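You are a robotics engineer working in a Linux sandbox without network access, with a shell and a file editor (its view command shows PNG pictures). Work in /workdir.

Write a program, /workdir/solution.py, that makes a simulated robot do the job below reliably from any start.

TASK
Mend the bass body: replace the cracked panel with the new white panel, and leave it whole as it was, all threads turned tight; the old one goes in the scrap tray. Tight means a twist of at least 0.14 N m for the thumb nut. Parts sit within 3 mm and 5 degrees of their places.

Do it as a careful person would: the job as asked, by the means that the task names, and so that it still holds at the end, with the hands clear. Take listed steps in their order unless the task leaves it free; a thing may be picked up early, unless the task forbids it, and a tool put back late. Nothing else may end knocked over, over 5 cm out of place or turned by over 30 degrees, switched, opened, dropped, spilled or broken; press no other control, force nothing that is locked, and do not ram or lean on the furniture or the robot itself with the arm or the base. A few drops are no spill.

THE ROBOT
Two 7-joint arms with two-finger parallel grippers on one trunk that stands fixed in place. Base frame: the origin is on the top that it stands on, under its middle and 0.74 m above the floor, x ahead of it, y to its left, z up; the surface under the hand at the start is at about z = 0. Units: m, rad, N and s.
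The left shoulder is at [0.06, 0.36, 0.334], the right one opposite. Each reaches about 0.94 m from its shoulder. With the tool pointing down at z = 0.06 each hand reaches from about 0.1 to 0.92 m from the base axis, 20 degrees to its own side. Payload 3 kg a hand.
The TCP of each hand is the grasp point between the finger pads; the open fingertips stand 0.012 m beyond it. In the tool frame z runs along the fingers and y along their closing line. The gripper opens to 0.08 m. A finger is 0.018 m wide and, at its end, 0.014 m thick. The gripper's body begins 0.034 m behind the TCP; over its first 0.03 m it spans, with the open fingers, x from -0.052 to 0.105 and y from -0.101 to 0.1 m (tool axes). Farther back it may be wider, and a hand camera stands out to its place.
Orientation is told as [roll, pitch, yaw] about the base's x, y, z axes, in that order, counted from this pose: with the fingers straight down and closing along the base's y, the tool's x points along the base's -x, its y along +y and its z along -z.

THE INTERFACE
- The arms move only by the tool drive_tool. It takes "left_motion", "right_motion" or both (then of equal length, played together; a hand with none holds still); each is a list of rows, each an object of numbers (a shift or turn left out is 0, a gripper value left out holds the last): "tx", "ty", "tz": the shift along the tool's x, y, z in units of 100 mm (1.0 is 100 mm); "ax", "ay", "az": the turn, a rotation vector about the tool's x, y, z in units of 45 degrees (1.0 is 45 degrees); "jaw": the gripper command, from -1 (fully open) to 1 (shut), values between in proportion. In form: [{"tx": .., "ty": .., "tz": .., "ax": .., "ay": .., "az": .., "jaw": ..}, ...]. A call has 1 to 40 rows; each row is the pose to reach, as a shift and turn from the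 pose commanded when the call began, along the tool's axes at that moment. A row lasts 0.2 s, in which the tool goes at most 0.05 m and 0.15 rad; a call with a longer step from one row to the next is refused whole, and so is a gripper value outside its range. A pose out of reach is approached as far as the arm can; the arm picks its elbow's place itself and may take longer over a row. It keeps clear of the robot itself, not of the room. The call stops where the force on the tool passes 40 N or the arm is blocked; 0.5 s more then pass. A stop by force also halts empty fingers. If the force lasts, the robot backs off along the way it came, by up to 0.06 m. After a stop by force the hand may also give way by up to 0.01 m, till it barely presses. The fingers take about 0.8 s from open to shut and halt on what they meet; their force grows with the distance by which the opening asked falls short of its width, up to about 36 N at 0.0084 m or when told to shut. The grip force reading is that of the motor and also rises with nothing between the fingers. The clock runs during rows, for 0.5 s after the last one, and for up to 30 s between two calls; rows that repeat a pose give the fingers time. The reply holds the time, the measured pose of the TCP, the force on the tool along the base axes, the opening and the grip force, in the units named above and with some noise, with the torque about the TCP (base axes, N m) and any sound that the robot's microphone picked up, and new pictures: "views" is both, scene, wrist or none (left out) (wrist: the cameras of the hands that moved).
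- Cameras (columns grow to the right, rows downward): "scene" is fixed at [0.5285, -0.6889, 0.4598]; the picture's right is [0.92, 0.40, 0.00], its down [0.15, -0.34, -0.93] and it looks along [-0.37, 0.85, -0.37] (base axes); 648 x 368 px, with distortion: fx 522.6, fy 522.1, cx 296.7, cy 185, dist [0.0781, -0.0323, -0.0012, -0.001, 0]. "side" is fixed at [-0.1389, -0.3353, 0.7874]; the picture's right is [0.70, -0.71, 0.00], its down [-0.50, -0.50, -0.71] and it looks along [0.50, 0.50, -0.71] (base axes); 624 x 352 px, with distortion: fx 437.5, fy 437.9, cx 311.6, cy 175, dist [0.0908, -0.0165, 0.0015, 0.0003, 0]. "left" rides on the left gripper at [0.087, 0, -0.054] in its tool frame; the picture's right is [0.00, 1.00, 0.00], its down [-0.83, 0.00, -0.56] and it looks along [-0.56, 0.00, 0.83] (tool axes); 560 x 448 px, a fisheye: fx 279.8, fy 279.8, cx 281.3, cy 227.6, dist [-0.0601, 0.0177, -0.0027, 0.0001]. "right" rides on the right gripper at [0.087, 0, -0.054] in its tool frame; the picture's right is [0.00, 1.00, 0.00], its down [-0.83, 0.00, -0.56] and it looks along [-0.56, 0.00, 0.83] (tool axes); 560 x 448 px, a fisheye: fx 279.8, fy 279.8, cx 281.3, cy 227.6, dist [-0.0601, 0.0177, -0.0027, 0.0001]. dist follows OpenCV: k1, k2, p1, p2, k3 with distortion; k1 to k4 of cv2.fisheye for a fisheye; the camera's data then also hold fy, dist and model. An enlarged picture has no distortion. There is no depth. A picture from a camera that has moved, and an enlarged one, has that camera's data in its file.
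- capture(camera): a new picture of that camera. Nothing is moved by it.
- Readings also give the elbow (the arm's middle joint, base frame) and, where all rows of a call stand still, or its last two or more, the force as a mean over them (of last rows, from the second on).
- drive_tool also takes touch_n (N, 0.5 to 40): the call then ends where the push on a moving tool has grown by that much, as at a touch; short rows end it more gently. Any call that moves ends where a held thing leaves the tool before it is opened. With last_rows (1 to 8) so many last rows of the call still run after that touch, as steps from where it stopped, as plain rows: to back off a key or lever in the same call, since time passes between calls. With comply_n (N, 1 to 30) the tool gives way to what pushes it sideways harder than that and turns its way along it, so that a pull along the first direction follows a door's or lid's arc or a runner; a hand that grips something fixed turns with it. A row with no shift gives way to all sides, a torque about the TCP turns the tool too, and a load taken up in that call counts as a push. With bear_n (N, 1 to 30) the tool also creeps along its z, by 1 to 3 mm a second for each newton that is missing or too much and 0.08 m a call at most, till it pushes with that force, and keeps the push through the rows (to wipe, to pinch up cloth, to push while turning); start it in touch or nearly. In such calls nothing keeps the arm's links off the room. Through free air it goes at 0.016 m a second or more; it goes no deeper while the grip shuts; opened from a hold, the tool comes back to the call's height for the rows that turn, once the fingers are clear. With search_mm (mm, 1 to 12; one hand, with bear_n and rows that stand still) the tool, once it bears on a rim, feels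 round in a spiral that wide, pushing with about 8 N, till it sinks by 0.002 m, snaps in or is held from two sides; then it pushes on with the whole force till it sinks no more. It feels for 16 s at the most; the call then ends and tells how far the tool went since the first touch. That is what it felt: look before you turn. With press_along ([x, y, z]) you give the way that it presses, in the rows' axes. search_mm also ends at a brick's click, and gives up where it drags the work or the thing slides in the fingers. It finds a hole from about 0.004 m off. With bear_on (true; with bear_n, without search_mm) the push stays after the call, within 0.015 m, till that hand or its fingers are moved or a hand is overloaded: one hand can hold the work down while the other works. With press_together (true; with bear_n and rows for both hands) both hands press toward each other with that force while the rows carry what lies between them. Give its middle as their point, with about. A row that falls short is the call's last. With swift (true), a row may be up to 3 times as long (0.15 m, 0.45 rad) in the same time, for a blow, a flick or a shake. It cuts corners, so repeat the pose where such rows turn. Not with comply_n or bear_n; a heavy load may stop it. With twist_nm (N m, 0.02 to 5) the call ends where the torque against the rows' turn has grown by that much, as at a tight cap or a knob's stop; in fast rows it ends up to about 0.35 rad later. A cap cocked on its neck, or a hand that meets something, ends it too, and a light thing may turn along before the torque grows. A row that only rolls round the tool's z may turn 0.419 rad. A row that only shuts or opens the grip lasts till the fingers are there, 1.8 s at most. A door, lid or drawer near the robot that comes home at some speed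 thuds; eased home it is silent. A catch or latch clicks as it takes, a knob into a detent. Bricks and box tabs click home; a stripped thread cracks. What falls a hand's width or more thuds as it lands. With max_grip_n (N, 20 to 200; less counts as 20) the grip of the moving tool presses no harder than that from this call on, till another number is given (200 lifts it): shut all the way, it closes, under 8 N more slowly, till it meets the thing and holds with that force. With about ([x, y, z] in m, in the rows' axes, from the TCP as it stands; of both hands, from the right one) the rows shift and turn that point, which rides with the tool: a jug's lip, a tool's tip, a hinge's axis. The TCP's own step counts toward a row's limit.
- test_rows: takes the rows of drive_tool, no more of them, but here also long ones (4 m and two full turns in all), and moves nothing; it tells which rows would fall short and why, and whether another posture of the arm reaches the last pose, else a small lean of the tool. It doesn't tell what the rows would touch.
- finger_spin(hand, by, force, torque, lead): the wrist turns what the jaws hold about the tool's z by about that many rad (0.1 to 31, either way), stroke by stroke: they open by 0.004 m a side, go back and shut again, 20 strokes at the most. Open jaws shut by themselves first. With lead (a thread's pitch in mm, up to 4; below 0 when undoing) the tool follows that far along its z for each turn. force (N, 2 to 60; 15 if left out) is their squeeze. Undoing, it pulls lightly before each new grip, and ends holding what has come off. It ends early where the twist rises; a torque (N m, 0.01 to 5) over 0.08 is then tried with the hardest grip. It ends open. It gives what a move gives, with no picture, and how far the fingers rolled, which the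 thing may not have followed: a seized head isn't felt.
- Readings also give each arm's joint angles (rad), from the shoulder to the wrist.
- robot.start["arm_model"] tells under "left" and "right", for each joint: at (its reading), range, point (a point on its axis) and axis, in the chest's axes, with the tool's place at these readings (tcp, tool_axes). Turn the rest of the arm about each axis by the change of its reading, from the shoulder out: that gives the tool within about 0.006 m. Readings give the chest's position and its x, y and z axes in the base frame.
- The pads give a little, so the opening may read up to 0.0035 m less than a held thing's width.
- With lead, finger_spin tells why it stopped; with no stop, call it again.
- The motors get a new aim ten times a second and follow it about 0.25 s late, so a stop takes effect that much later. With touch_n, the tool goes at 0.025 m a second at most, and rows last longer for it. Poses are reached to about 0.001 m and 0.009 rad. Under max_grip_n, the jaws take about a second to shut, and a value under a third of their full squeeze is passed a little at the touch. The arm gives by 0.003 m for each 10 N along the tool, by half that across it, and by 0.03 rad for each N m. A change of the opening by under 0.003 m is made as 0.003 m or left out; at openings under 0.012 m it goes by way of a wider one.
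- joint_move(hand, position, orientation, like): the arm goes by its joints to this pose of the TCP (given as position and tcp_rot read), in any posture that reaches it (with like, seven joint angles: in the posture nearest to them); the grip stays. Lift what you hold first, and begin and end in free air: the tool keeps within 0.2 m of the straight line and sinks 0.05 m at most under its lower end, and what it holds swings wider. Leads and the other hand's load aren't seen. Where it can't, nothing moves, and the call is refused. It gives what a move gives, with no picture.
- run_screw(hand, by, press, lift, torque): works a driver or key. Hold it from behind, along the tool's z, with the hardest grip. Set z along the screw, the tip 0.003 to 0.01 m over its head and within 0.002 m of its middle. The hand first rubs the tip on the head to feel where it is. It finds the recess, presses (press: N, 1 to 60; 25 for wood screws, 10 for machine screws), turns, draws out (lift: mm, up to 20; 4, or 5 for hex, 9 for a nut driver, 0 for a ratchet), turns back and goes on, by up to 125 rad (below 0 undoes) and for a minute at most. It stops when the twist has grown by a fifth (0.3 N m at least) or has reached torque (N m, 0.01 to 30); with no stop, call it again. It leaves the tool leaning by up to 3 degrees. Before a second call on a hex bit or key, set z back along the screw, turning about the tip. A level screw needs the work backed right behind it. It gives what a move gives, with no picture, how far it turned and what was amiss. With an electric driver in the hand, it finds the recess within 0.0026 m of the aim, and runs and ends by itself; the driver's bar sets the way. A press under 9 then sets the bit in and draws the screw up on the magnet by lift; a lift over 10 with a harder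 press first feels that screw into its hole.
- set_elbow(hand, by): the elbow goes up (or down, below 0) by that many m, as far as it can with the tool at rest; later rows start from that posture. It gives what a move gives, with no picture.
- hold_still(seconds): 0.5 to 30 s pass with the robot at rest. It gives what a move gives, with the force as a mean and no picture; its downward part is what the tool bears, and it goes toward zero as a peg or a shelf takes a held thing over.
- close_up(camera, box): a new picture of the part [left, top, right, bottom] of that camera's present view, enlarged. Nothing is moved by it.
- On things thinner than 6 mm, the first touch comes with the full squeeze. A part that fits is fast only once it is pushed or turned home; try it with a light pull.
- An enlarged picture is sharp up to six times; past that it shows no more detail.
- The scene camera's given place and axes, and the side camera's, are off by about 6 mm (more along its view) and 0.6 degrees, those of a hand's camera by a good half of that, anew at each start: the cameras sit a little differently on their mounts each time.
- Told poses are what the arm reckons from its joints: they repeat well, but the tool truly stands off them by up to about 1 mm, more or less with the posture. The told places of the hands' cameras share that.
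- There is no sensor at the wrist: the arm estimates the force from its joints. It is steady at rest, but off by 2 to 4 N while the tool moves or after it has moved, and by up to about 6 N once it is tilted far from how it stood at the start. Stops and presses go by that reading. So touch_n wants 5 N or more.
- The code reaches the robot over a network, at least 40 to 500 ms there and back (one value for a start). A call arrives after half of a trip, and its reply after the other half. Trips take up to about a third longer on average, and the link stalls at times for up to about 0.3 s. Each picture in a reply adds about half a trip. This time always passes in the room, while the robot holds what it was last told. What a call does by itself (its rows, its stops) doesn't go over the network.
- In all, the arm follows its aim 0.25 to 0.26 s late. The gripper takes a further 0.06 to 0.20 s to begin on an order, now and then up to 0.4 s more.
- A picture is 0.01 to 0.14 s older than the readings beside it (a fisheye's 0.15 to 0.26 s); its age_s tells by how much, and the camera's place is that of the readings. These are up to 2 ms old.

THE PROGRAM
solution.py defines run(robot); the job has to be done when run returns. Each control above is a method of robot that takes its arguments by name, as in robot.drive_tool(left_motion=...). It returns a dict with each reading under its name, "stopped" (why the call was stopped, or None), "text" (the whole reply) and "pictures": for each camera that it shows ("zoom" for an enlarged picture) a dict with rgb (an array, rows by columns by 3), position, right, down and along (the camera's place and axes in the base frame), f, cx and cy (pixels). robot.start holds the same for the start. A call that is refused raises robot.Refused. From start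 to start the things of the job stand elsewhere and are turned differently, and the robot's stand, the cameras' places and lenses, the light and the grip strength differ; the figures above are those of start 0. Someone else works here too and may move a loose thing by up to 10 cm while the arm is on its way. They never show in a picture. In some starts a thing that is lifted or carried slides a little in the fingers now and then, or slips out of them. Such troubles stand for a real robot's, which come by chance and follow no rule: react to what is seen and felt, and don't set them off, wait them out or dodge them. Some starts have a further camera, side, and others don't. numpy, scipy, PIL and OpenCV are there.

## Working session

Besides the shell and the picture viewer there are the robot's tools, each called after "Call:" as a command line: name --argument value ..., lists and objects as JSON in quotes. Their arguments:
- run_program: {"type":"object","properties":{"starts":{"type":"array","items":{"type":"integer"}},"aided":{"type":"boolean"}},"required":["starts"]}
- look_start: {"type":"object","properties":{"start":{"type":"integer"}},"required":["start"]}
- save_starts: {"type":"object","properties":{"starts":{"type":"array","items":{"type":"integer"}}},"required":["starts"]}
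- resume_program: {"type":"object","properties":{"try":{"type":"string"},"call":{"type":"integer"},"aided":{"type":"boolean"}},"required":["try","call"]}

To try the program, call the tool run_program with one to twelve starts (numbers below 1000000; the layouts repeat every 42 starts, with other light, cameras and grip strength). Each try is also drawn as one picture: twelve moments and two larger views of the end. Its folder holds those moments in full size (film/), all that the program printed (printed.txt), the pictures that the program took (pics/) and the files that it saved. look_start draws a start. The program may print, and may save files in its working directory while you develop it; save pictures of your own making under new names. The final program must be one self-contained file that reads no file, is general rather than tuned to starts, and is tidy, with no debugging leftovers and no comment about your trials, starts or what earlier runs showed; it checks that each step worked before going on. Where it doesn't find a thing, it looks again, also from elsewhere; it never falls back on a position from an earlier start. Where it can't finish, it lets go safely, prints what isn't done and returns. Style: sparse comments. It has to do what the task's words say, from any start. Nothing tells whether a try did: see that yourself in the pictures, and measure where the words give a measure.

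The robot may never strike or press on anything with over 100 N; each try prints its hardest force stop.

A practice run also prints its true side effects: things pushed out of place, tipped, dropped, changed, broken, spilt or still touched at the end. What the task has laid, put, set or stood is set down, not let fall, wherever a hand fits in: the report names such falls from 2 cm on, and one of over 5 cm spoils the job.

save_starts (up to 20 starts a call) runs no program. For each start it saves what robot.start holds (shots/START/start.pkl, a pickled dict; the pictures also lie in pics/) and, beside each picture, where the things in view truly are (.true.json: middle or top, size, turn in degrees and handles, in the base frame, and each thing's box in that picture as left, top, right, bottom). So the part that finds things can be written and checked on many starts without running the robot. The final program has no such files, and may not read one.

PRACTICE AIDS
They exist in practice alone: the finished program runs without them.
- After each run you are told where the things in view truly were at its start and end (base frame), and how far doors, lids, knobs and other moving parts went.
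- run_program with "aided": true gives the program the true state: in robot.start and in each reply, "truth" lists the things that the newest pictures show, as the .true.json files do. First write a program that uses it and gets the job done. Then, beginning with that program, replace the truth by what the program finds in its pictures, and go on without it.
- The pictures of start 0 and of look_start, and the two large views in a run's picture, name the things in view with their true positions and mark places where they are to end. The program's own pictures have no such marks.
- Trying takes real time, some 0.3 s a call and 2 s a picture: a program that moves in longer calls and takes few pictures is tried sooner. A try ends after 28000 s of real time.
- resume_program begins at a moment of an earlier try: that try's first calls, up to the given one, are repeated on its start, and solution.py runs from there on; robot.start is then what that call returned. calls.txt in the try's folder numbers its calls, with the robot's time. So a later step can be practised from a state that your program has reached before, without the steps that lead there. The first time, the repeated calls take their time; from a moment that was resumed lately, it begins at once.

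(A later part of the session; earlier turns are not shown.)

```bash
cd /workdir && sed -n 1,330p src/job.py
```

```text
BODY_TOP = 0.044
PANEL_MIDDLE = BODY_TOP + 0.004
TRAY_FLOOR = 0.004
GRIP = 0.014  # of the TCP over the foot of what it takes: the fingertips stay 2 mm clear
CARRY = 0.083 + GRIP  # over the posts and knobs
LOOK = 0.12
PITCH = 0.00125
LEAD = PITCH / (2 * math.pi)
STROKE = 4.0
THREAD = 39.5  # rad from the seat till a nut is free
TIGHT = 0.22
NUT_FREE = 0.060  # foot of a nut that rests on its stud
PANEL_WIDTH = 0.042
PANEL_JAWS = 0.049
ALL_WAYS = np.radians([0, 90, -45, 45, -15, 75, -60, 30, 15, -75, 60, -30])
TRIES = 8


class Part:
    """A thing to be moved. place is None while it sits on its posts; dropped tells that it may lie anyhow."""

    def __init__(self, shape, post=0, seat=BODY_TOP, way=()):
        self.shape, self.post, self.seat, self.way = shape, post, seat, way
        self.width = 2 * shape.half[1] - 0.001
        self.jaws = self.width + 0.013
        self.place, self.dropped, self.fell = None, False, False
        self.name = shape.name + (f' {post}' if post else '')


def over(place, yaw, z):
    """The pose that puts the hand's camera straight above a place."""
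    return pose(at(place, z) + spin(yaw) @ [0.087, 0, 0], yaw)


def on_body(panel, along, inward):
    """A point of the body's top, in mm from the panel's middle."""
    return panel.point(along / 1000, -inward / 1000, -0.004)


def calibrate(hand, panel, poses):
    """Learn how the hand's camera sits from looks at the panel from several sides."""
    views = [hand.look(p) for p in poses if hand.reaches([p])]
    if len(views) >= 3:
        (panel,), mount = fit(views, [panel], LEVEL, (24, 16, 12, 8, 5, 3, 2), np.zeros(6))
        seen('calibrate', panel); log('MOUNT', mount * 1000, len(views))  #DEV
        if panel.sure > 0.6:
            hand.mount = mount
            return panel, views
    raise Trouble(f'the {hand.side} camera could not be checked on the panel')


def hunt(hand, shape, near, yaw, limits, taken=()):
    """Look for a thing about a place, ever farther off, from pairs of stands within limits of x."""
    floors, count = ((0,), 1) if shape is TRAY else ((BODY_TOP + 0.004, 0), 8) if shape.round else ((0.004, 0.03, 0.06), 2)
    for dx, dy, z in ((0, 0, 0.17 if shape.round else 0.27), (0, 0, 0.3), (0, 0.12, 0.27), (0, -0.12, 0.27), (-0.1, 0, 0.27),
                      (0.1, 0, 0.27), (0, 0.24, 0.31), (0, -0.24, 0.31)):
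        middle = near + [dx, dy, 0]
        x = np.clip(middle[0], limits[0] + 0.035, limits[1] - 0.035)
        stands = [pose([x + side, middle[1], z] + spin(yaw) @ [0.02, 0, 0], yaw) for side in (-0.035, 0.035)]
        if not hand.reaches([hand.upright(z)] + stands):
            continue
        hand.move(hand.upright(max(z, hand.aim[2])))
        views = [hand.look(stand) for stand in stands]
        guesses = [guess for floor in floors for view in views[:1 + shape.round]
                   for guess in search(view, shape, middle, (z * 0.8, z * 0.7), floor + shape.half[2], count)
                   if not any(view.in_line(guess.place, place) for place in taken)]
        found = []
        for guess in sorted(guesses, key=lambda thing: 2 * gap(thing.place, near) * shape.round - thing.sure)[:12]:
            thing = in_any_attitude(views, guess)
            seen('cand', thing)  #DEV
            if thing.sure > 0.6 and thing.foot > -0.006 and not any(views[0].in_line(thing.place, place) for place in taken):
                found.append(thing)
                if thing.sure > 0.8:
                    break
        if found:
            return max(found, key=lambda thing: thing.sure)
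    raise Trouble(f'the {shape.name} was not found')


class Controls:
    """The left hand's work: switch tip, knobs and thumb nuts."""

    def __init__(self, hand):
        self.hand, self.panel = hand, None
        self.parts = [Part(TIP, 0, 0.057, [(-50, 38), (42, 40), (85, 172)]),
                      Part(KNOB, 1, 0.062, [(42, 40), (42, 125)]),
                      Part(KNOB, 2, 0.062, [(78, 125)]),
                      Part(KNOB, 3, 0.062, [(114, 125)]),
                      Part(NUT, 1, 0.052, [(42, 40), (42, 75)]),
                      Part(NUT, 2, 0.052, [(78, 75)]),
                      Part(NUT, 3, 0.052, [(114, 75)])]

    @property
    def yaw(self):
        return nearest(self.panel.yaw, -QUARTER, math.pi)

    def post(self, part):
        return self.panel.point(POSTS[part.post], 0, 0)

    def seated(self, part):
        return at(self.post(part), part.seat + part.shape.half[2])

    def where(self, part):
        return self.seated(part) if part.place is None else part.place

    def above(self, place, z):
        return pose(at(place, z), self.yaw)

    def find_panel(self, shape):
        self.hand.move(self.hand.upright(max(self.hand.aim[2], 0.25)))
        for middle in ([0.30, -0.08], [0.32, -0.22], [0.40, -0.05], [0.32, 0.05]):
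            view = self.hand.look(pose(at(middle, 0.30), -QUARTER))
            guesses = search(view, shape, middle, (0.25, 0.25), PANEL_MIDDLE, 3)
            panel = best_fit([view], guesses, LEVEL) if guesses else None
            seen('find_panel', panel)  #DEV
            if panel and panel.sure > 0.5:
                return Thing(shape, panel.place, spin(nearest(panel.yaw, self.panel.yaw if self.panel else QUARTER, math.pi)))
        raise Trouble(f'the {shape.name} was not found on the body')

    def survey(self):
        self.panel = self.find_panel(OLD_PANEL)
        yaws = self.yaw + np.array([QUARTER, 0, -QUARTER, -2.6])
        self.panel, views = calibrate(self.hand, self.panel, [pose(at(self.panel.place, 0.15), y) for y in yaws])
        ends = fit(views, [Thing(TIP, self.panel.point(u, 0, 0.019)) for u in (POSTS[0], POSTS[-1])], UPRIGHT)
        if ends[1].sure > ends[0].sure:
            self.panel.axes = spin(self.panel.yaw + math.pi)
        self.hand.move(self.above(self.panel.place, 0.15))

    def watch_post(self, part):
        """Look at a post from close by, and follow the body if it has shifted."""
        for _ in range(2):
            stand = self.above(self.post(part) + spin(self.yaw) @ [0.04, 0, 0], LOOK)
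            view = self.hand.look(stand, opening=part.jaws)
            panel = best_fit([view], [self.panel], LEVEL * [1, 1, 0, 0, 0, 0.2])
            seen('watch', panel)  #DEV
            if panel.sure > 0.6 and gap(panel.place, self.panel.place) < 0.004:
                self.panel = panel
                return view
            self.panel = self.find_panel(self.panel.shape)
            self.panel = best_fit([self.hand.look(self.above(self.panel.place, 0.15))], [self.panel], LEVEL)
        raise Trouble('the panel is not seen well on the body')

    def on_post(self, part):
        """The part as seen on its post from two sides, or None."""
        views = [self.watch_post(part), self.hand.look(self.above(self.post(part) - spin(self.yaw) @ [0.012, 0, 0], LOOK))]
        thing = best_fit(views, [Thing(part.shape, self.seated(part) + UP * z) for z in (0, 0.004, 0.008)], LOOSE)
        seen('on post', thing)  #DEV
        return thing if thing.sure > 0.4 and gap(thing.place, self.post(part)) < 0.004 else None

    def find(self, part):
        """Where a loose part is, and how it stands or lies."""
        hand = self.hand
        if not part.dropped:
            guess = Thing(part.shape, at(part.place, BODY_TOP + part.shape.half[2]))
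            views = [hand.look(over(guess.place, self.yaw, LOOK), opening=part.jaws), hand.look(self.above(guess.place, LOOK))]
            thing = best_fit(views, [guess], LOOSE)
            seen('standing', thing)  #DEV
            part.dropped = thing.sure < 0.65 or abs(thing.foot - BODY_TOP) > 0.003
        if part.dropped:
            thing, views = self.track_down(part)
            part.place = thing.place
        if part.shape is KNOB and thing.tilt < 0.15 and views[0].sees_bore(thing):
            thing = best_fit(views, [Thing(KNOB, thing.place, turn([math.pi, 0, 0]))], LOOSE)
        return thing

    def track_down(self, part):
        """Hunt for a part that has strayed, and make sure of it from close by."""
        hand, taken = self.hand, [self.where(p) for p in self.parts if p is not part and p.shape is part.shape]
        for _ in range(3):
            thing = hunt(hand, part.shape, part.place, self.yaw, (0.2, self.panel.place[0] + 0.24), taken)
            taken.append(thing.place)
            x, y, _ = thing.place - self.panel.place
            if x > (0.24 if y < 0.12 else 0.14):
                continue  # too near the wall or the leaflet
            z = max(thing.foot + 0.07, 0.11)
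            stands = [self.above(thing.place + spin(self.yaw) @ shift, z)
                      for shift in ([0.087, 0, 0], [0.05, math.copysign(0.045, 0.06 - x), 0], [0, 0, 0])]
            if hand.reaches(stands):
                hand.move(pose(at(stands[0], hand.aim[2]), self.yaw), opening=part.jaws)
                views = [hand.look(stand) for stand in stands]
                thing = in_any_attitude(views, thing)
                seen('found', thing)  #DEV
                if thing.sure > 0.55:
                    return thing, views
        raise Trouble(f'the {part.name} was not found')

    def room(self, part, place, yaw):
        """How far the fingers would stay from the posts and the other parts while they grip at a place."""
        rounds = [(self.where(p), p.shape.half[0]) for p in self.parts if p is not part]
        rounds += [(self.panel.point(u, 0, 0), HOLE) for u in POSTS]
        x, y, _ = np.abs((np.array([middle for middle, _ in rounds]) - place) @ spin(yaw)).T
        outside = np.maximum([x - 0.009, np.maximum(part.width / 2 - y, y - part.jaws / 2 - 0.014)], 0)
        return np.min(np.hypot(*outside) - [radius for _, radius in rounds])

    def take(self, part, thing, yaws, slack=0.003):
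        """Grip a part, trying the roomiest of these yaws; tells whether the fingers got down."""
        hand = self.hand
        foot = BODY_TOP if abs(thing.foot - BODY_TOP) < 0.003 else thing.foot
        for yaw in sorted(yaws, key=lambda yaw: -min(self.room(part, thing.place, yaw), 0.003))[:4]:
            high = pose(at(thing.place, max(foot + GRIP + 0.02, CARRY)), yaw)
            hand.move(high, opening=part.jaws)
            if hand.grip(pose(at(thing.place, foot + GRIP), yaw), part.width, slack):
                return True
            hand.move(high)
        return False

    def take_on_post(self, part, thing):
        if not self.take(part, thing, [self.yaw]):
            raise Trouble(f'the fingers have no room at the {part.name}')

    def pick_up(self, part):
        """Lift a loose part upright; tells how far its middle is from the TCP."""
        hand = self.hand
        for _ in range(4):
            thing = self.find(part)
            if thing.tilt < 0.15 and self.take(part, thing, self.yaw + ALL_WAYS):
                offset = (thing.place - hand.pose[:3]) @ axes_of(hand.aim)[:, 0]
                hand.move(hand.upright(CARRY), hand.upright(CARRY, self.yaw), step=0.015)
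                return offset * axes_of(hand.aim)[:, 0]
            self.set_upright(part, thing)
        raise Trouble(f'the {part.name} does not stand')

    def set_upright(self, part, thing):
        """Move a part to a clear place; if it lies, grip it anew from a slant and turn it up."""
        hand, top = self.hand, thing.axes[:, 2]
        lies = 0.55 < thing.tilt < 2.6
        yaws = math.atan2(top[1], top[0]) + (np.array([0, 0.3, -0.3]) if lies else ALL_WAYS)
        slack = max(2 * (thing.place[2] - thing.foot) - 0.006, 0.003)
        if not self.take(part, thing, [nearest(yaw, -QUARTER, math.pi) for yaw in yaws], slack):
            raise Trouble(f'the fingers have no room at the {part.name}')
        bench, high = on_body(self.panel, -90, 178), CARRY + 0.012
        slants = [(-QUARTER, 0.56), (QUARTER, 0.85)]  # the camera leaves less room on its side
        (yaw, lean), (last_yaw, last_lean) = slants[::-1] if lies and axes_of(hand.aim)[:, 0] @ top < 0 else slants
        hand.move(hand.upright(high), pose(at(bench, high), hand.aim[3]), pose(at(bench, high), yaw), step=0.015)
        self.touch_down(pose(at(bench, BODY_TOP + GRIP), yaw))
        if thing.tilt > 0.55:
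            hand.open(part.width + 0.005)
            hand.move(pose(at(bench + [0, 0.005, 0], BODY_TOP + 0.016), yaw, (-lean, 0)), rest=1)
            hand.shut(part.width)
            hand.move(raised(hand.aim, 0.015), hand.upright(CARRY), hand.upright(CARRY, last_yaw), step=0.015)
            self.touch_down(pose(at(bench, BODY_TOP + GRIP), last_yaw, (-last_lean, 0)))
        hand.open(part.jaws)
        part.place, part.dropped = bench, True
        hand.move(raised(hand.aim, 0.04), hand.upright(LOOK + 0.02), hand.upright(LOOK + 0.02, self.yaw))

    def touch_down(self, to):
        self.hand.move(raised(to, 0.016), step=0.02)
        if not self.hand.move(raised(to, -0.008), step=0.002, touch=5):
            raise Trouble('a part found no rest on the body')

    def stand(self, part):
        """Carry the held part to its spot on the body and set it down."""
        hand, way = self.hand, [on_body(self.panel, *point) for point in part.way]
        way = way if gap(hand.aim, self.post(part)) < 0.02 else way[-1:]
        hand.move(hand.upright(CARRY), *[self.above(point, CARRY) for point in way], step=0.02)
        self.touch_down(self.above(way[-1], BODY_TOP + GRIP))
        hand.open(part.jaws)
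        guess = Thing(part.shape, way[-1] + UP * part.shape.half[2])
        thing = best_fit([hand.look(hand.upright(LOOK))], [guess], UPRIGHT)
        seen('stood', thing)  #DEV
        part.place, part.dropped = thing.place, thing.sure < 0.5
        if part.dropped:
            raise Trouble(f'the {part.name} does not stand')

    def strokes(self, part, count, way):
        """Turn a nut stroke by stroke; way 1 tightens, and ends early where the nut is felt to bind."""
        hand, post, binds = self.hand, self.post(part), 0
        start = math.atan2(post[1] - 0.36, post[0] - 0.06) - 0.8 + way * STROKE / 2  # centred in the wrist's range
        z = part.seat + GRIP + (way > 0) * STROKE * LEAD
        hand.open(0.031)
        hand.settle(pose(at(post, z), hand.aim[3]), step=0.005)
        for _ in range(count):
            hand.roll(hand.aim[3] - start, hand.aim[2] - z, before=[jaw(0.031)], after=[{}, {}, jaw(0)])
            if abs(hand.opening - part.width) > 0.003:
                raise Trouble(f'the fingers do not hold the {part.name}')
            binds += hand.roll(way * STROKE, way * STROKE * LEAD, **({'twist_nm': 0.3} if way > 0 else {}))
            if binds > 1:
                break

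    def unscrew(self, part):
        hand = self.hand
        for count in (math.ceil(THREAD / STROKE), 1, 2, 4, 6):
            self.strokes(part, count, -1)
            hand.roll(hand.aim[3] - self.yaw + 1.5, hand.aim[2] - NUT_FREE - GRIP, before=[jaw(0.031)], after=[{}])
            hand.shut(part.width)
            hand.roll(-1.5, -1.5 * LEAD)
            if not hand.move(raised(hand.aim, 0.008), step=0.002, touch=9):
                return
        raise Trouble(f'the {part.name} does not come off')

    def screw_on(self, part):
        hand = self.hand
        self.strokes(part, int(THREAD / STROKE - 0.7), 1)
        for _ in range(5):
            hand.open(0.031)
            hand.roll(hand.aim[3] - self.yaw)
            hand.settle(self.above(self.post(part), part.seat + GRIP + 0.002), step=0.005)
            stopped = hand.call('finger_spin', hand=hand.side, by=10, force=15, torque=TIGHT, lead=PITCH * 1000)
            hand.aim = hand.pose
            if 'torque asked' in stopped:
                hand.roll(hand.aim[3] - self.yaw)
                hand.settle(self.above(self.post(part), part.seat + GRIP), step=0.005)
                hand.shut(part.width)
                hand.roll(0.9, step=0.08, after=[{}])  # a last nip; the pads slip before the thread can suffer
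                return
        raise Trouble(f'the {part.name} does not get tight')

    def take_off(self, part):
        hand = self.hand
        thing = self.on_post(part)
        if thing or (part.place is None and part.shape is NUT):
            part.place = None
            if part.shape is NUT:
                hand.move(self.above(self.post(part), CARRY))
                self.unscrew(part)
            else:
                self.take_on_post(part, Thing(part.shape, at(thing.place, self.seated(part)[2])))
            hand.move(hand.upright(CARRY - 0.005), step=0.005)
            if hand.read('ft_force')[2] < -12:
                hand.move(hand.upright(part.seat + GRIP), step=0.005)
                raise Trouble(f'the {part.name} does not come off')
            part.place = hand.aim[:3]
        elif part.place is None:
            raise Trouble(f'the {part.name} is not seen on its post')
        else:
            self.pick_up(part)
        self.stand(part)
```

```bash
cd /workdir && sed -n 330,650p src/job.py; cat src/dev.py
```

```text
    def bring(self, part):
        """Pick a loose part up and hold it just over its post."""
        hand = self.hand
        place = self.post(part) - self.pick_up(part)
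        way = [] if part.dropped else [on_body(self.panel, *point) for point in part.way[-2::-1]]
        hand.move(*[self.above(point, CARRY) for point in way + [place]], step=0.02)
        hand.settle(self.above(place, CARRY - 0.003))

    def put_on(self, part):
        hand = self.hand
        if part.dropped or part.place is None:
            thing = self.on_post(part)
        else:
            thing, _ = None, self.watch_post(part)
        if not thing:
            if part.place is None:
                part.place, part.dropped = self.post(part), True
            self.bring(part)
        if part.shape is NUT:
            if not thing:
                self.lower_nut(part)
            part.place = None
            self.screw_on(part)
        else:
            if thing:
                self.take_on_post(part, thing)
            self.press(part)
        fast = part.shape is NUT or hand.heard('snap')
        hand.open(part.jaws)
        hand.move(hand.upright(LOOK), hand.upright(LOOK, self.yaw))
        thing = self.on_post(part)
        if thing.foot > part.seat + 0.004 if thing else not fast:
            raise Trouble(f'the {part.name} is not seated')

    def lower_nut(self, part):
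        hand, entered = self.hand, NUT_FREE + GRIP + 0.007
        hand.move(hand.upright(NUT_FREE + GRIP - 0.002), step=0.002, touch=6)
        if hand.pose[2] > entered:
            hand.probe(8)
        log('THREAD', part.name, hand.pose[2])  #DEV
        if hand.pose[2] > entered:
            raise Trouble(f'the {part.name} does not go onto its post')

    def press(self, part):
        hand, home = self.hand, part.seat + GRIP
        hand.move(hand.upright(home - 0.02), step=0.002, touch=22)
        log('THREAD', part.name, hand.pose[2], hand.heard('snap'))  #DEV
        if not hand.heard('snap'):
            hand.probe(28)
            log('THREAD', 'probe', hand.pose[2], hand.heard('snap'))  #DEV
        if hand.heard('snap') or hand.pose[2] < home + 0.005:
            part.place = None
        if not hand.heard('snap') and hand.pose[2] > home + 0.001:
            raise Trouble(f'the {part.name} does not snap home')

    def recover(self, part=None):
        """After a trouble: leave the hand empty and clear of the work."""
        hand = self.hand
        if hand.load and part.place is not None:
            self.stand(part)
        hand.open(max(hand.opening + 0.004, part.jaws if part else 0))
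        hand.move(raised(hand.aim, 0.02), hand.upright(max(hand.aim[2] + 0.02, LOOK)))
        if part:
            hand.move(hand.upright(hand.aim[2], self.yaw))

    def back_off(self):
        """Rise, and keep from the wall behind the table."""
        aim = self.hand.aim
        self.hand.move(self.hand.upright(0.36), pose([min(aim[0], 0.42), aim[1], 0.36], aim[3]))

    def make_room(self):
        self.hand.move(self.hand.upright(0.2), pose([0.42, 0.30, 0.38], 0), pose([0.36, 0.60, 0.42], 0))

    def stand_clear(self):
        self.hand.move(self.hand.upright(0.2))

    def come_back(self):
        self.panel.shape = NEW_PANEL
        self.hand.move(pose([0.42, 0.30, 0.38], 0), self.above(self.panel.place, 0.25))


class Panels:
    """The right hand's work: the two panels. posts is the pose that a panel has on the body."""

    def __init__(self, hand, controls):
        self.hand, self.controls = hand, controls
        self.old, self.new = Part(OLD_PANEL), Part(NEW_PANEL)
        self.posts = self.tray = self.held = self.taken_at = None

    def survey(self):
        rough = self.controls.panel
        near, panel = rough.place + [0.045, 0.045, 0], Thing(OLD_PANEL, rough.place, spin(nearest(rough.yaw, QUARTER, math.pi)))
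        self.hand.move(pose(at(near, 0.25), 0))
        poses = [pose(at(near, 0.16), panel.yaw + a) for a in (-QUARTER, 0, QUARTER)]
        self.posts, _ = calibrate(self.hand, panel, poses + [over(panel.place, panel.yaw, 0.15)])
        self.new.place = self.posts.point(0.29, 0.03, 0)
        self.tray = self.find(TRAY, self.posts.point(0.32, -0.1, 0))

    def find(self, shape, near):
        if self.hand.aim[0] < 0.3:
            self.hand.move(self.hand.upright(0.135), pose([0.3, self.hand.aim[1], 0.135], self.hand.aim[3]))
        thing = hunt(self.hand, shape, near, QUARTER, (0.3, self.posts.place[0] + 0.2))
        if thing.axes[1, 0] < 0:
            thing.axes = thing.axes @ spin(math.pi)
        seen('found', thing)  #DEV
        return thing

    def in_tray(self):
        return Thing(OLD_PANEL, at(self.tray.place, TRAY_FLOOR + 0.004), self.tray.axes, POSTS)

    def bench(self):
        """A clear place on the body where a panel can be laid and gripped anew."""
        return Thing(NEW_PANEL, on_body(self.controls.panel, -40, 190) + UP * 0.004, self.posts.axes, POSTS)

    def holding(self, panel, along):
        """The tool's pose on a panel, so far along it from its middle; it follows a sideways tilt only part way."""
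        roll = math.atan2(panel.axes[2, 1], panel.axes[2, 2])
        axes = panel.axes @ turn([np.clip(roll, -0.35, 0.35) - roll, 0, 0])
        return pose_of(panel.point(along, 0, 0) + axes[:, 2] * (GRIP - 0.004), axes @ DOWN, QUARTER)

    def placing(self, goal):
        """The tool's pose that brings the held panel to a goal."""
        axes = goal.axes @ self.held.axes.T
        return pose_of(goal.place - axes @ self.held.place, axes, QUARTER)

    def approach(self, grip):
        """The way down to a grip, which keeps the wrist off the other shoulder."""
        return [pose([max(grip[0], 0.3), grip[1], 0.135], grip[3]), pose(at(grip, 0.135), grip[3], grip[4:])]

    def can_hold(self, along, *panels):
        grips = [self.holding(panel, along) for panel in panels]
        return self.hand.reaches(self.approach(grips[0]) + [pose(at(p, z) + [-0.002, side, 0], p[3], p[4:]) for p in grips
                                                            for side in (0.005, -0.005) for z in (0.135, p[2] - 0.004, 0.135)])

    def take(self, part, panel, goal, play):
        """Look closely at a panel and lift it, if possible with a hold that also serves the goal (tells whether so)."""
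        hand, blocked = self.hand, []
        for _ in range(4):
            holds = sorted(np.arange(-0.072, 0.073, 0.012), key=lambda a: abs(a) - 3 * min([abs(a - b) for b in blocked] or [0]))
            holds = [a for a in holds if all(abs(a - b) > 0.02 for b in blocked)]
            along, serves = next(((a, len(ends) > 1) for ends in ([panel, goal], [panel]) for a in holds
                                  if self.can_hold(a, *ends)), (None, False))
            if along is None:
                break
            hand.move(self.approach(self.holding(panel, along))[0], opening=PANEL_JAWS)
            views = []
            for height, side in ((0.11, 0.04 * part.dropped), (0.045, 0)):
                grip = self.holding(panel, along)
                views.append(hand.look(grip + [side, 0, min(height, 0.16 - grip[2]), 0, 0, 0]))
                before, panel = panel, best_fit(views, [panel], play, WIDE)
                seen('take', panel)  #DEV
                if panel.sure < 0.55 or gap(panel.place, before.place) > 0.012:
                    part.place, part.dropped = before.place, True
                    raise Trouble(f'the {part.name} is not where it was')
            if part.place is None:
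                self.posts = panel
            part.place, self.taken_at = panel.place, self.holding(panel, along)
            self.held = Thing(part.shape, [along, 0, GRIP - 0.004], DOWN, POSTS)
            if hand.grip(self.taken_at, PANEL_WIDTH):
                hand.move(raised(hand.aim, 0.012), hand.upright(max(CARRY, hand.aim[2] + 0.035)), step=0.006)
                return serves
            blocked.append(along)
            hand.move(raised(hand.aim, 0.02), self.approach(hand.aim)[1])
        raise Trouble(f'the {part.name} cannot be gripped where it lies')

    def watch_held(self, to, via=()):
        """Go to a pose and measure there how the panel sits in the tool."""
        view = self.hand.look(*via, to, step=0.025)
        now = self.hand.pose
        axes = axes_of(now)
        guess = Thing(self.held.shape, now[:3] + axes @ self.held.place, axes @ self.held.axes, POSTS)
        best = best_fit([view], [guess], IN_HAND, WIDE)
        if best.sure < 0.8:
            best = best_fit([view], [guess.shifted(np.array([u, 0, 0, 0, pitch, 0])) for u in (0, -0.008, 0.008, -0.016, 0.016)
                                     for pitch in (0, -0.15, 0.15)], IN_HAND, WIDE)
        seen('held', best)  #DEV
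        if best.sure < 0.5:
            raise Trouble(f'the {best.shape.name} is not seen well in the hand')
        self.held = Thing(best.shape, axes.T @ (best.place - now[:3]), axes.T @ best.axes, POSTS)
        return view

    def lay(self, part, goal):
        """Set the held panel down at a goal; tells whether it is seen to lie there."""
        hand, down = self.hand, self.placing(goal)
        hand.move(pose(at(down, hand.aim[2]), down[3], down[4:]), raised(down, 0.035), step=0.025)
        if not hand.move(raised(down, -0.01), step=0.003, touch=6) or hand.pose[2] > down[2] + 0.014:
            raise Trouble(f'the {part.name} found no rest')
        hand.open(PANEL_JAWS)
        panel = best_fit([hand.look(raised(hand.aim, 0.1))], [Thing(part.shape, goal.place, goal.axes, POSTS)], TILTED, WIDE)
        seen('laid', panel)  #DEV
        part.place, part.dropped = goal.place, True
        return panel.sure > 0.5 and gap(panel.place, goal.place) < 0.015 and abs(panel.place[2] - goal.place[2]) < 0.005

    def may_stay(self, part, panel, goal, margins):
        """Whether a panel lies at its goal; one that fell there is first set down anew."""
        fell, part.fell = part.fell, False
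        return not fell and np.all(np.abs((panel.place - goal.place) @ goal.axes) < margins)

    def scrap(self, part):
        if part.place is None:
            self.take(part, self.posts, self.in_tray(), LEVEL)
        else:
            panel = self.find(part.shape, part.place)
            if gap(panel.place, self.tray.place) > 0.2:
                self.tray = self.find(TRAY, self.tray.place)
            if self.may_stay(part, panel, self.in_tray(), (0.03, 0.03, 0.006)):
                return
            if not self.take(part, panel, self.in_tray(), FREE):
                raise Trouble(f'the {part.name} needs another hold')
        past_body = self.placing(self.posts.shifted(np.array([0.235, -0.015, 0, 0, 0, 0])))
        hover = raised(self.placing(self.in_tray()), 0.042)
        turning = past_body if gap(self.taken_at, self.posts.place) < 0.08 else hover
        view = self.watch_held(hover, via=[pose(at(turning, self.hand.aim[2]), turning[3])])
        tray = best_fit([view], [self.tray], LEVEL * [0, 1, 0, 0, 0, 1], WIDE)  # only its long sides show
        seen('tray', tray)  #DEV
        if tray.sure < 0.25 or gap(tray.place, self.tray.place) > 0.008:
            raise Trouble('the scrap tray is not where it was')
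        if not self.lay(part, self.in_tray()):
            raise Trouble(f'the {part.name} does not lie in the tray')

    def mount(self, part):
        hand, panel = self.hand, self.find(part.shape, part.place)
        if panel.tilt < 0.03 and self.may_stay(part, panel, self.posts, (0.003, 0.003, 0.004)):
            return
        if not self.take(part, panel, self.posts, FREE if part.dropped else TILTED):
            raise Trouble(f'the {part.name} needs another hold')
        hover = CARRY - GRIP - BODY_TOP
        for shift in ((0, 0), (0, 0), (0.001, 0), (-0.001, 0), (0, 0.001), (0, -0.001), (0.003, 0), (-0.003, 0)):
            self.watch_held(raised(self.placing(self.posts), hover))
            down = self.placing(self.posts.shifted(np.array([*shift, 0, 0, 0, 0])))
            hand.settle(raised(down, hover - 0.004))
            hand.move(raised(down, -0.006), step=0.002, touch=7)
            log('INSERT', shift, hand.pose[2] - down[2])  #DEV
            if hand.pose[2] < down[2] + 0.004:
                break
            hand.move(raised(down, hover), step=0.01)
        else:
            raise Trouble(f'the {part.name} does not go over the posts')
        hand.open(PANEL_JAWS + 0.004)
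        part.place, part.dropped = self.posts.place, True
        views = [hand.look(raised(hand.aim, 0.045)), hand.look(raised(hand.aim, 0.06))]
        panel = best_fit(views, [Thing(part.shape, self.posts.place, self.posts.axes)], TILTED)
        seen('mounted', panel)  #DEV
        if panel.sure < 0.6 or np.linalg.norm(panel.place - self.posts.place) > 0.003:
            raise Trouble(f'the {part.name} does not lie on the body')

    def recover(self, part=None):
        """After a trouble: leave the hand empty and clear of the work."""
        hand = self.hand
        if hand.load and np.linalg.norm(hand.aim[:3] - self.taken_at[:3]) > 0.008:
            hand.move(pose(at(hand.aim, max(hand.aim[2], CARRY)), hand.aim[3], hand.aim[4:]), step=0.01)
            self.lay(part, self.bench())
        hand.open(max(hand.opening + 0.004, PANEL_JAWS))
        hand.move(raised(hand.aim, 0.01), hand.upright(max(hand.aim[2], 0.135)))
        if part and part.place is not None:
            part.dropped = True

    def make_room(self):
        self.hand.move(self.hand.upright(0.36), pose([0.45, -0.48, 0.36], 0))


def attempt(worker, step, *part):
    """Do a step, and after a trouble clear up and try again from what is then seen."""
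    trouble = None
    for _ in range(TRIES):
        try:
            if trouble:
                worker.recover(*part)
            return step(*part)
        except Trouble as new_trouble:
            trouble = new_trouble
            log('TROUBLE', step.__name__, trouble)  #DEV
            if isinstance(trouble, Slipped):
                part[0].place, part[0].dropped, part[0].fell = worker.hand.aim[:3], True, True
    raise trouble


def withdraw(hand):
    """Set down whatever is held, let go and rise."""
    try:
        if hand.load:
            hand.move(pose(at(hand.aim, 0.012), hand.aim[3], hand.aim[4:]), step=0.004, touch=6)
    except Trouble:
        pass
    try:
        hand.open(min(hand.opening + 0.008, 0.08))
        hand.move(hand.upright(max(hand.aim[2], 0.135)))
    except Trouble as trouble:
        print('The hand is not clear:', trouble)


def plan(robot):
    controls = Controls(Hand(robot, 'left'))
    panels = Panels(Hand(robot, 'right'), controls)
    return [('', controls, controls.back_off), ('', panels, panels.make_room), ('find the body', controls, controls.survey),
            *[(f'take off the {p.name}', controls, controls.take_off, p) for p in controls.parts],
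            ('', controls, controls.make_room), ('find the scrap tray', panels, panels.survey),
            ('scrap the cracked panel', panels, panels.scrap, panels.old), ('fit the white panel', panels, panels.mount, panels.new),
            ('', panels, panels.make_room), ('', controls, controls.come_back),
            *[(f'put on the {p.name}', controls, controls.put_on, p) for p in reversed(controls.parts)],
            ('', controls, controls.stand_clear)]


def run(robot):
    steps = plan(robot)
    while steps:
        _, worker, *step = steps[0]
        try:
            attempt(worker, *step)
        except Trouble as trouble:
            withdraw(worker.hand)
            print(f'Stopped, as {trouble}. Not done:', '; '.join(words for words, *_ in steps if words) or 'raise the hand')
            return
        steps.pop(0)
        _SAB['n'] = 0  #DEV
    print('Done.')


_LOG = open('log.txt', 'w')
_N = [0]
_T = {}
def log(*a):
    _LOG.write(' '.join(str(np.round(x, 4).tolist()) if isinstance(x, (np.ndarray, float, np.floating)) else str(x) for x in a) + '\n'); _LOG.flush()
def trace_test(r):
    _N[0] += 1; log(f'  #{_N[0]} test', r['text'][:150])
def trace(h, name, args):
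    r = h.reply; _N[0] += 1
    a = {k: v for k, v in args.items() if not k.endswith('motion') and k != 'hand'}
    heard = [l[:140] for l in r['text'].split('\n') if 'heard' in l or 'short' in l]
    p = h.pose; held = ''
    ts = [t for t in r.get('truth', []) if 'centre' in t]
    if ts:
        t = min(ts, key=lambda t: np.linalg.norm(np.array(t['centre']) - p[:3] + [0, 0, 0.008]))
        if h.load: held = f"HELD {t['name']} {np.round(axes_of(p).T @ (t['centre'] - p[:3]) * 1000).astype(int).tolist()} y{t['yaw']:.0f} t{t['tilt']}"
        _T['all'] = ts
    log(f"  #{_N[0]} t{r['time_s']} {h.side[0]}", p[:3], np.round(p[3:], 3), 'F', h.read('ft_force'), 'Mz', h.read('moment')[2], 'op', h.opening, h.read('finger_force'), *a.values(), str(r['stopped'] or '')[:90], heard or '', held)
def seen(tag, t):
    if t is None: return log('SEE', tag, None)
    ts = [k for k in _T.get('all', []) if k['name'] == t.shape.name]; e = ''
    if ts:
        k = min(ts, key=lambda k: np.linalg.norm(k['centre'] - t.place)); e = f"err {np.round((t.place - k['centre']) * 1000, 1).tolist()} true yaw {k['yaw']} tilt {k['tilt']}"
    log('SEE', tag, t.shape.name, t.place, 'yaw', round(math.degrees(t.yaw), 1), 'tilt', round(math.degrees(math.acos(min(1, t.axes[2, 2])))), 'sure', round(t.sure, 2), 'sw', round(getattr(t, 'swell', 0), 2), e)
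_SAB = {'left': 0, 'right': 0, 'n': 0, 'rng': np.random.default_rng()}
def sabotage(h, rows, touch):
    if not h.load or _SAB['n'] >= (2 if h.side == 'left' else 3):
        return
    hits = np.flatnonzero(_SAB['rng'].random(len(rows)) < _SAB[h.side] * (0.3 if touch else 1))
    if len(hits) == 0:
        return
    _SAB['n'] += 1
    k = hits[0]; log('SABOTAGE row', k, 'of', len(rows))
    rows = rows[:k + 1]
    h.call('drive_tool', **{h.side + '_motion': rows}, **({'touch_n': touch} if touch else {}))
    h.load = None
    h.call('drive_tool', **{h.side + '_motion': [jaw(h.opening + 0.006)]})
    h.call('hold_still', seconds=1.0)
    p = h.pose
    near = [t for t in h.reply.get('truth', []) if 'centre' in t and 'body' not in t['name'] and 'tray' not in t['name'] and gap(t['centre'], p) < 0.12]
    log('FELL', [(t['name'][:7], t['centre'], t['yaw'], t['tilt']) for t in sorted(near, key=lambda t: gap(t['centre'], p))[:2]])
    h.aim = p
    raise Slipped('a part slipped from the fingers')
```

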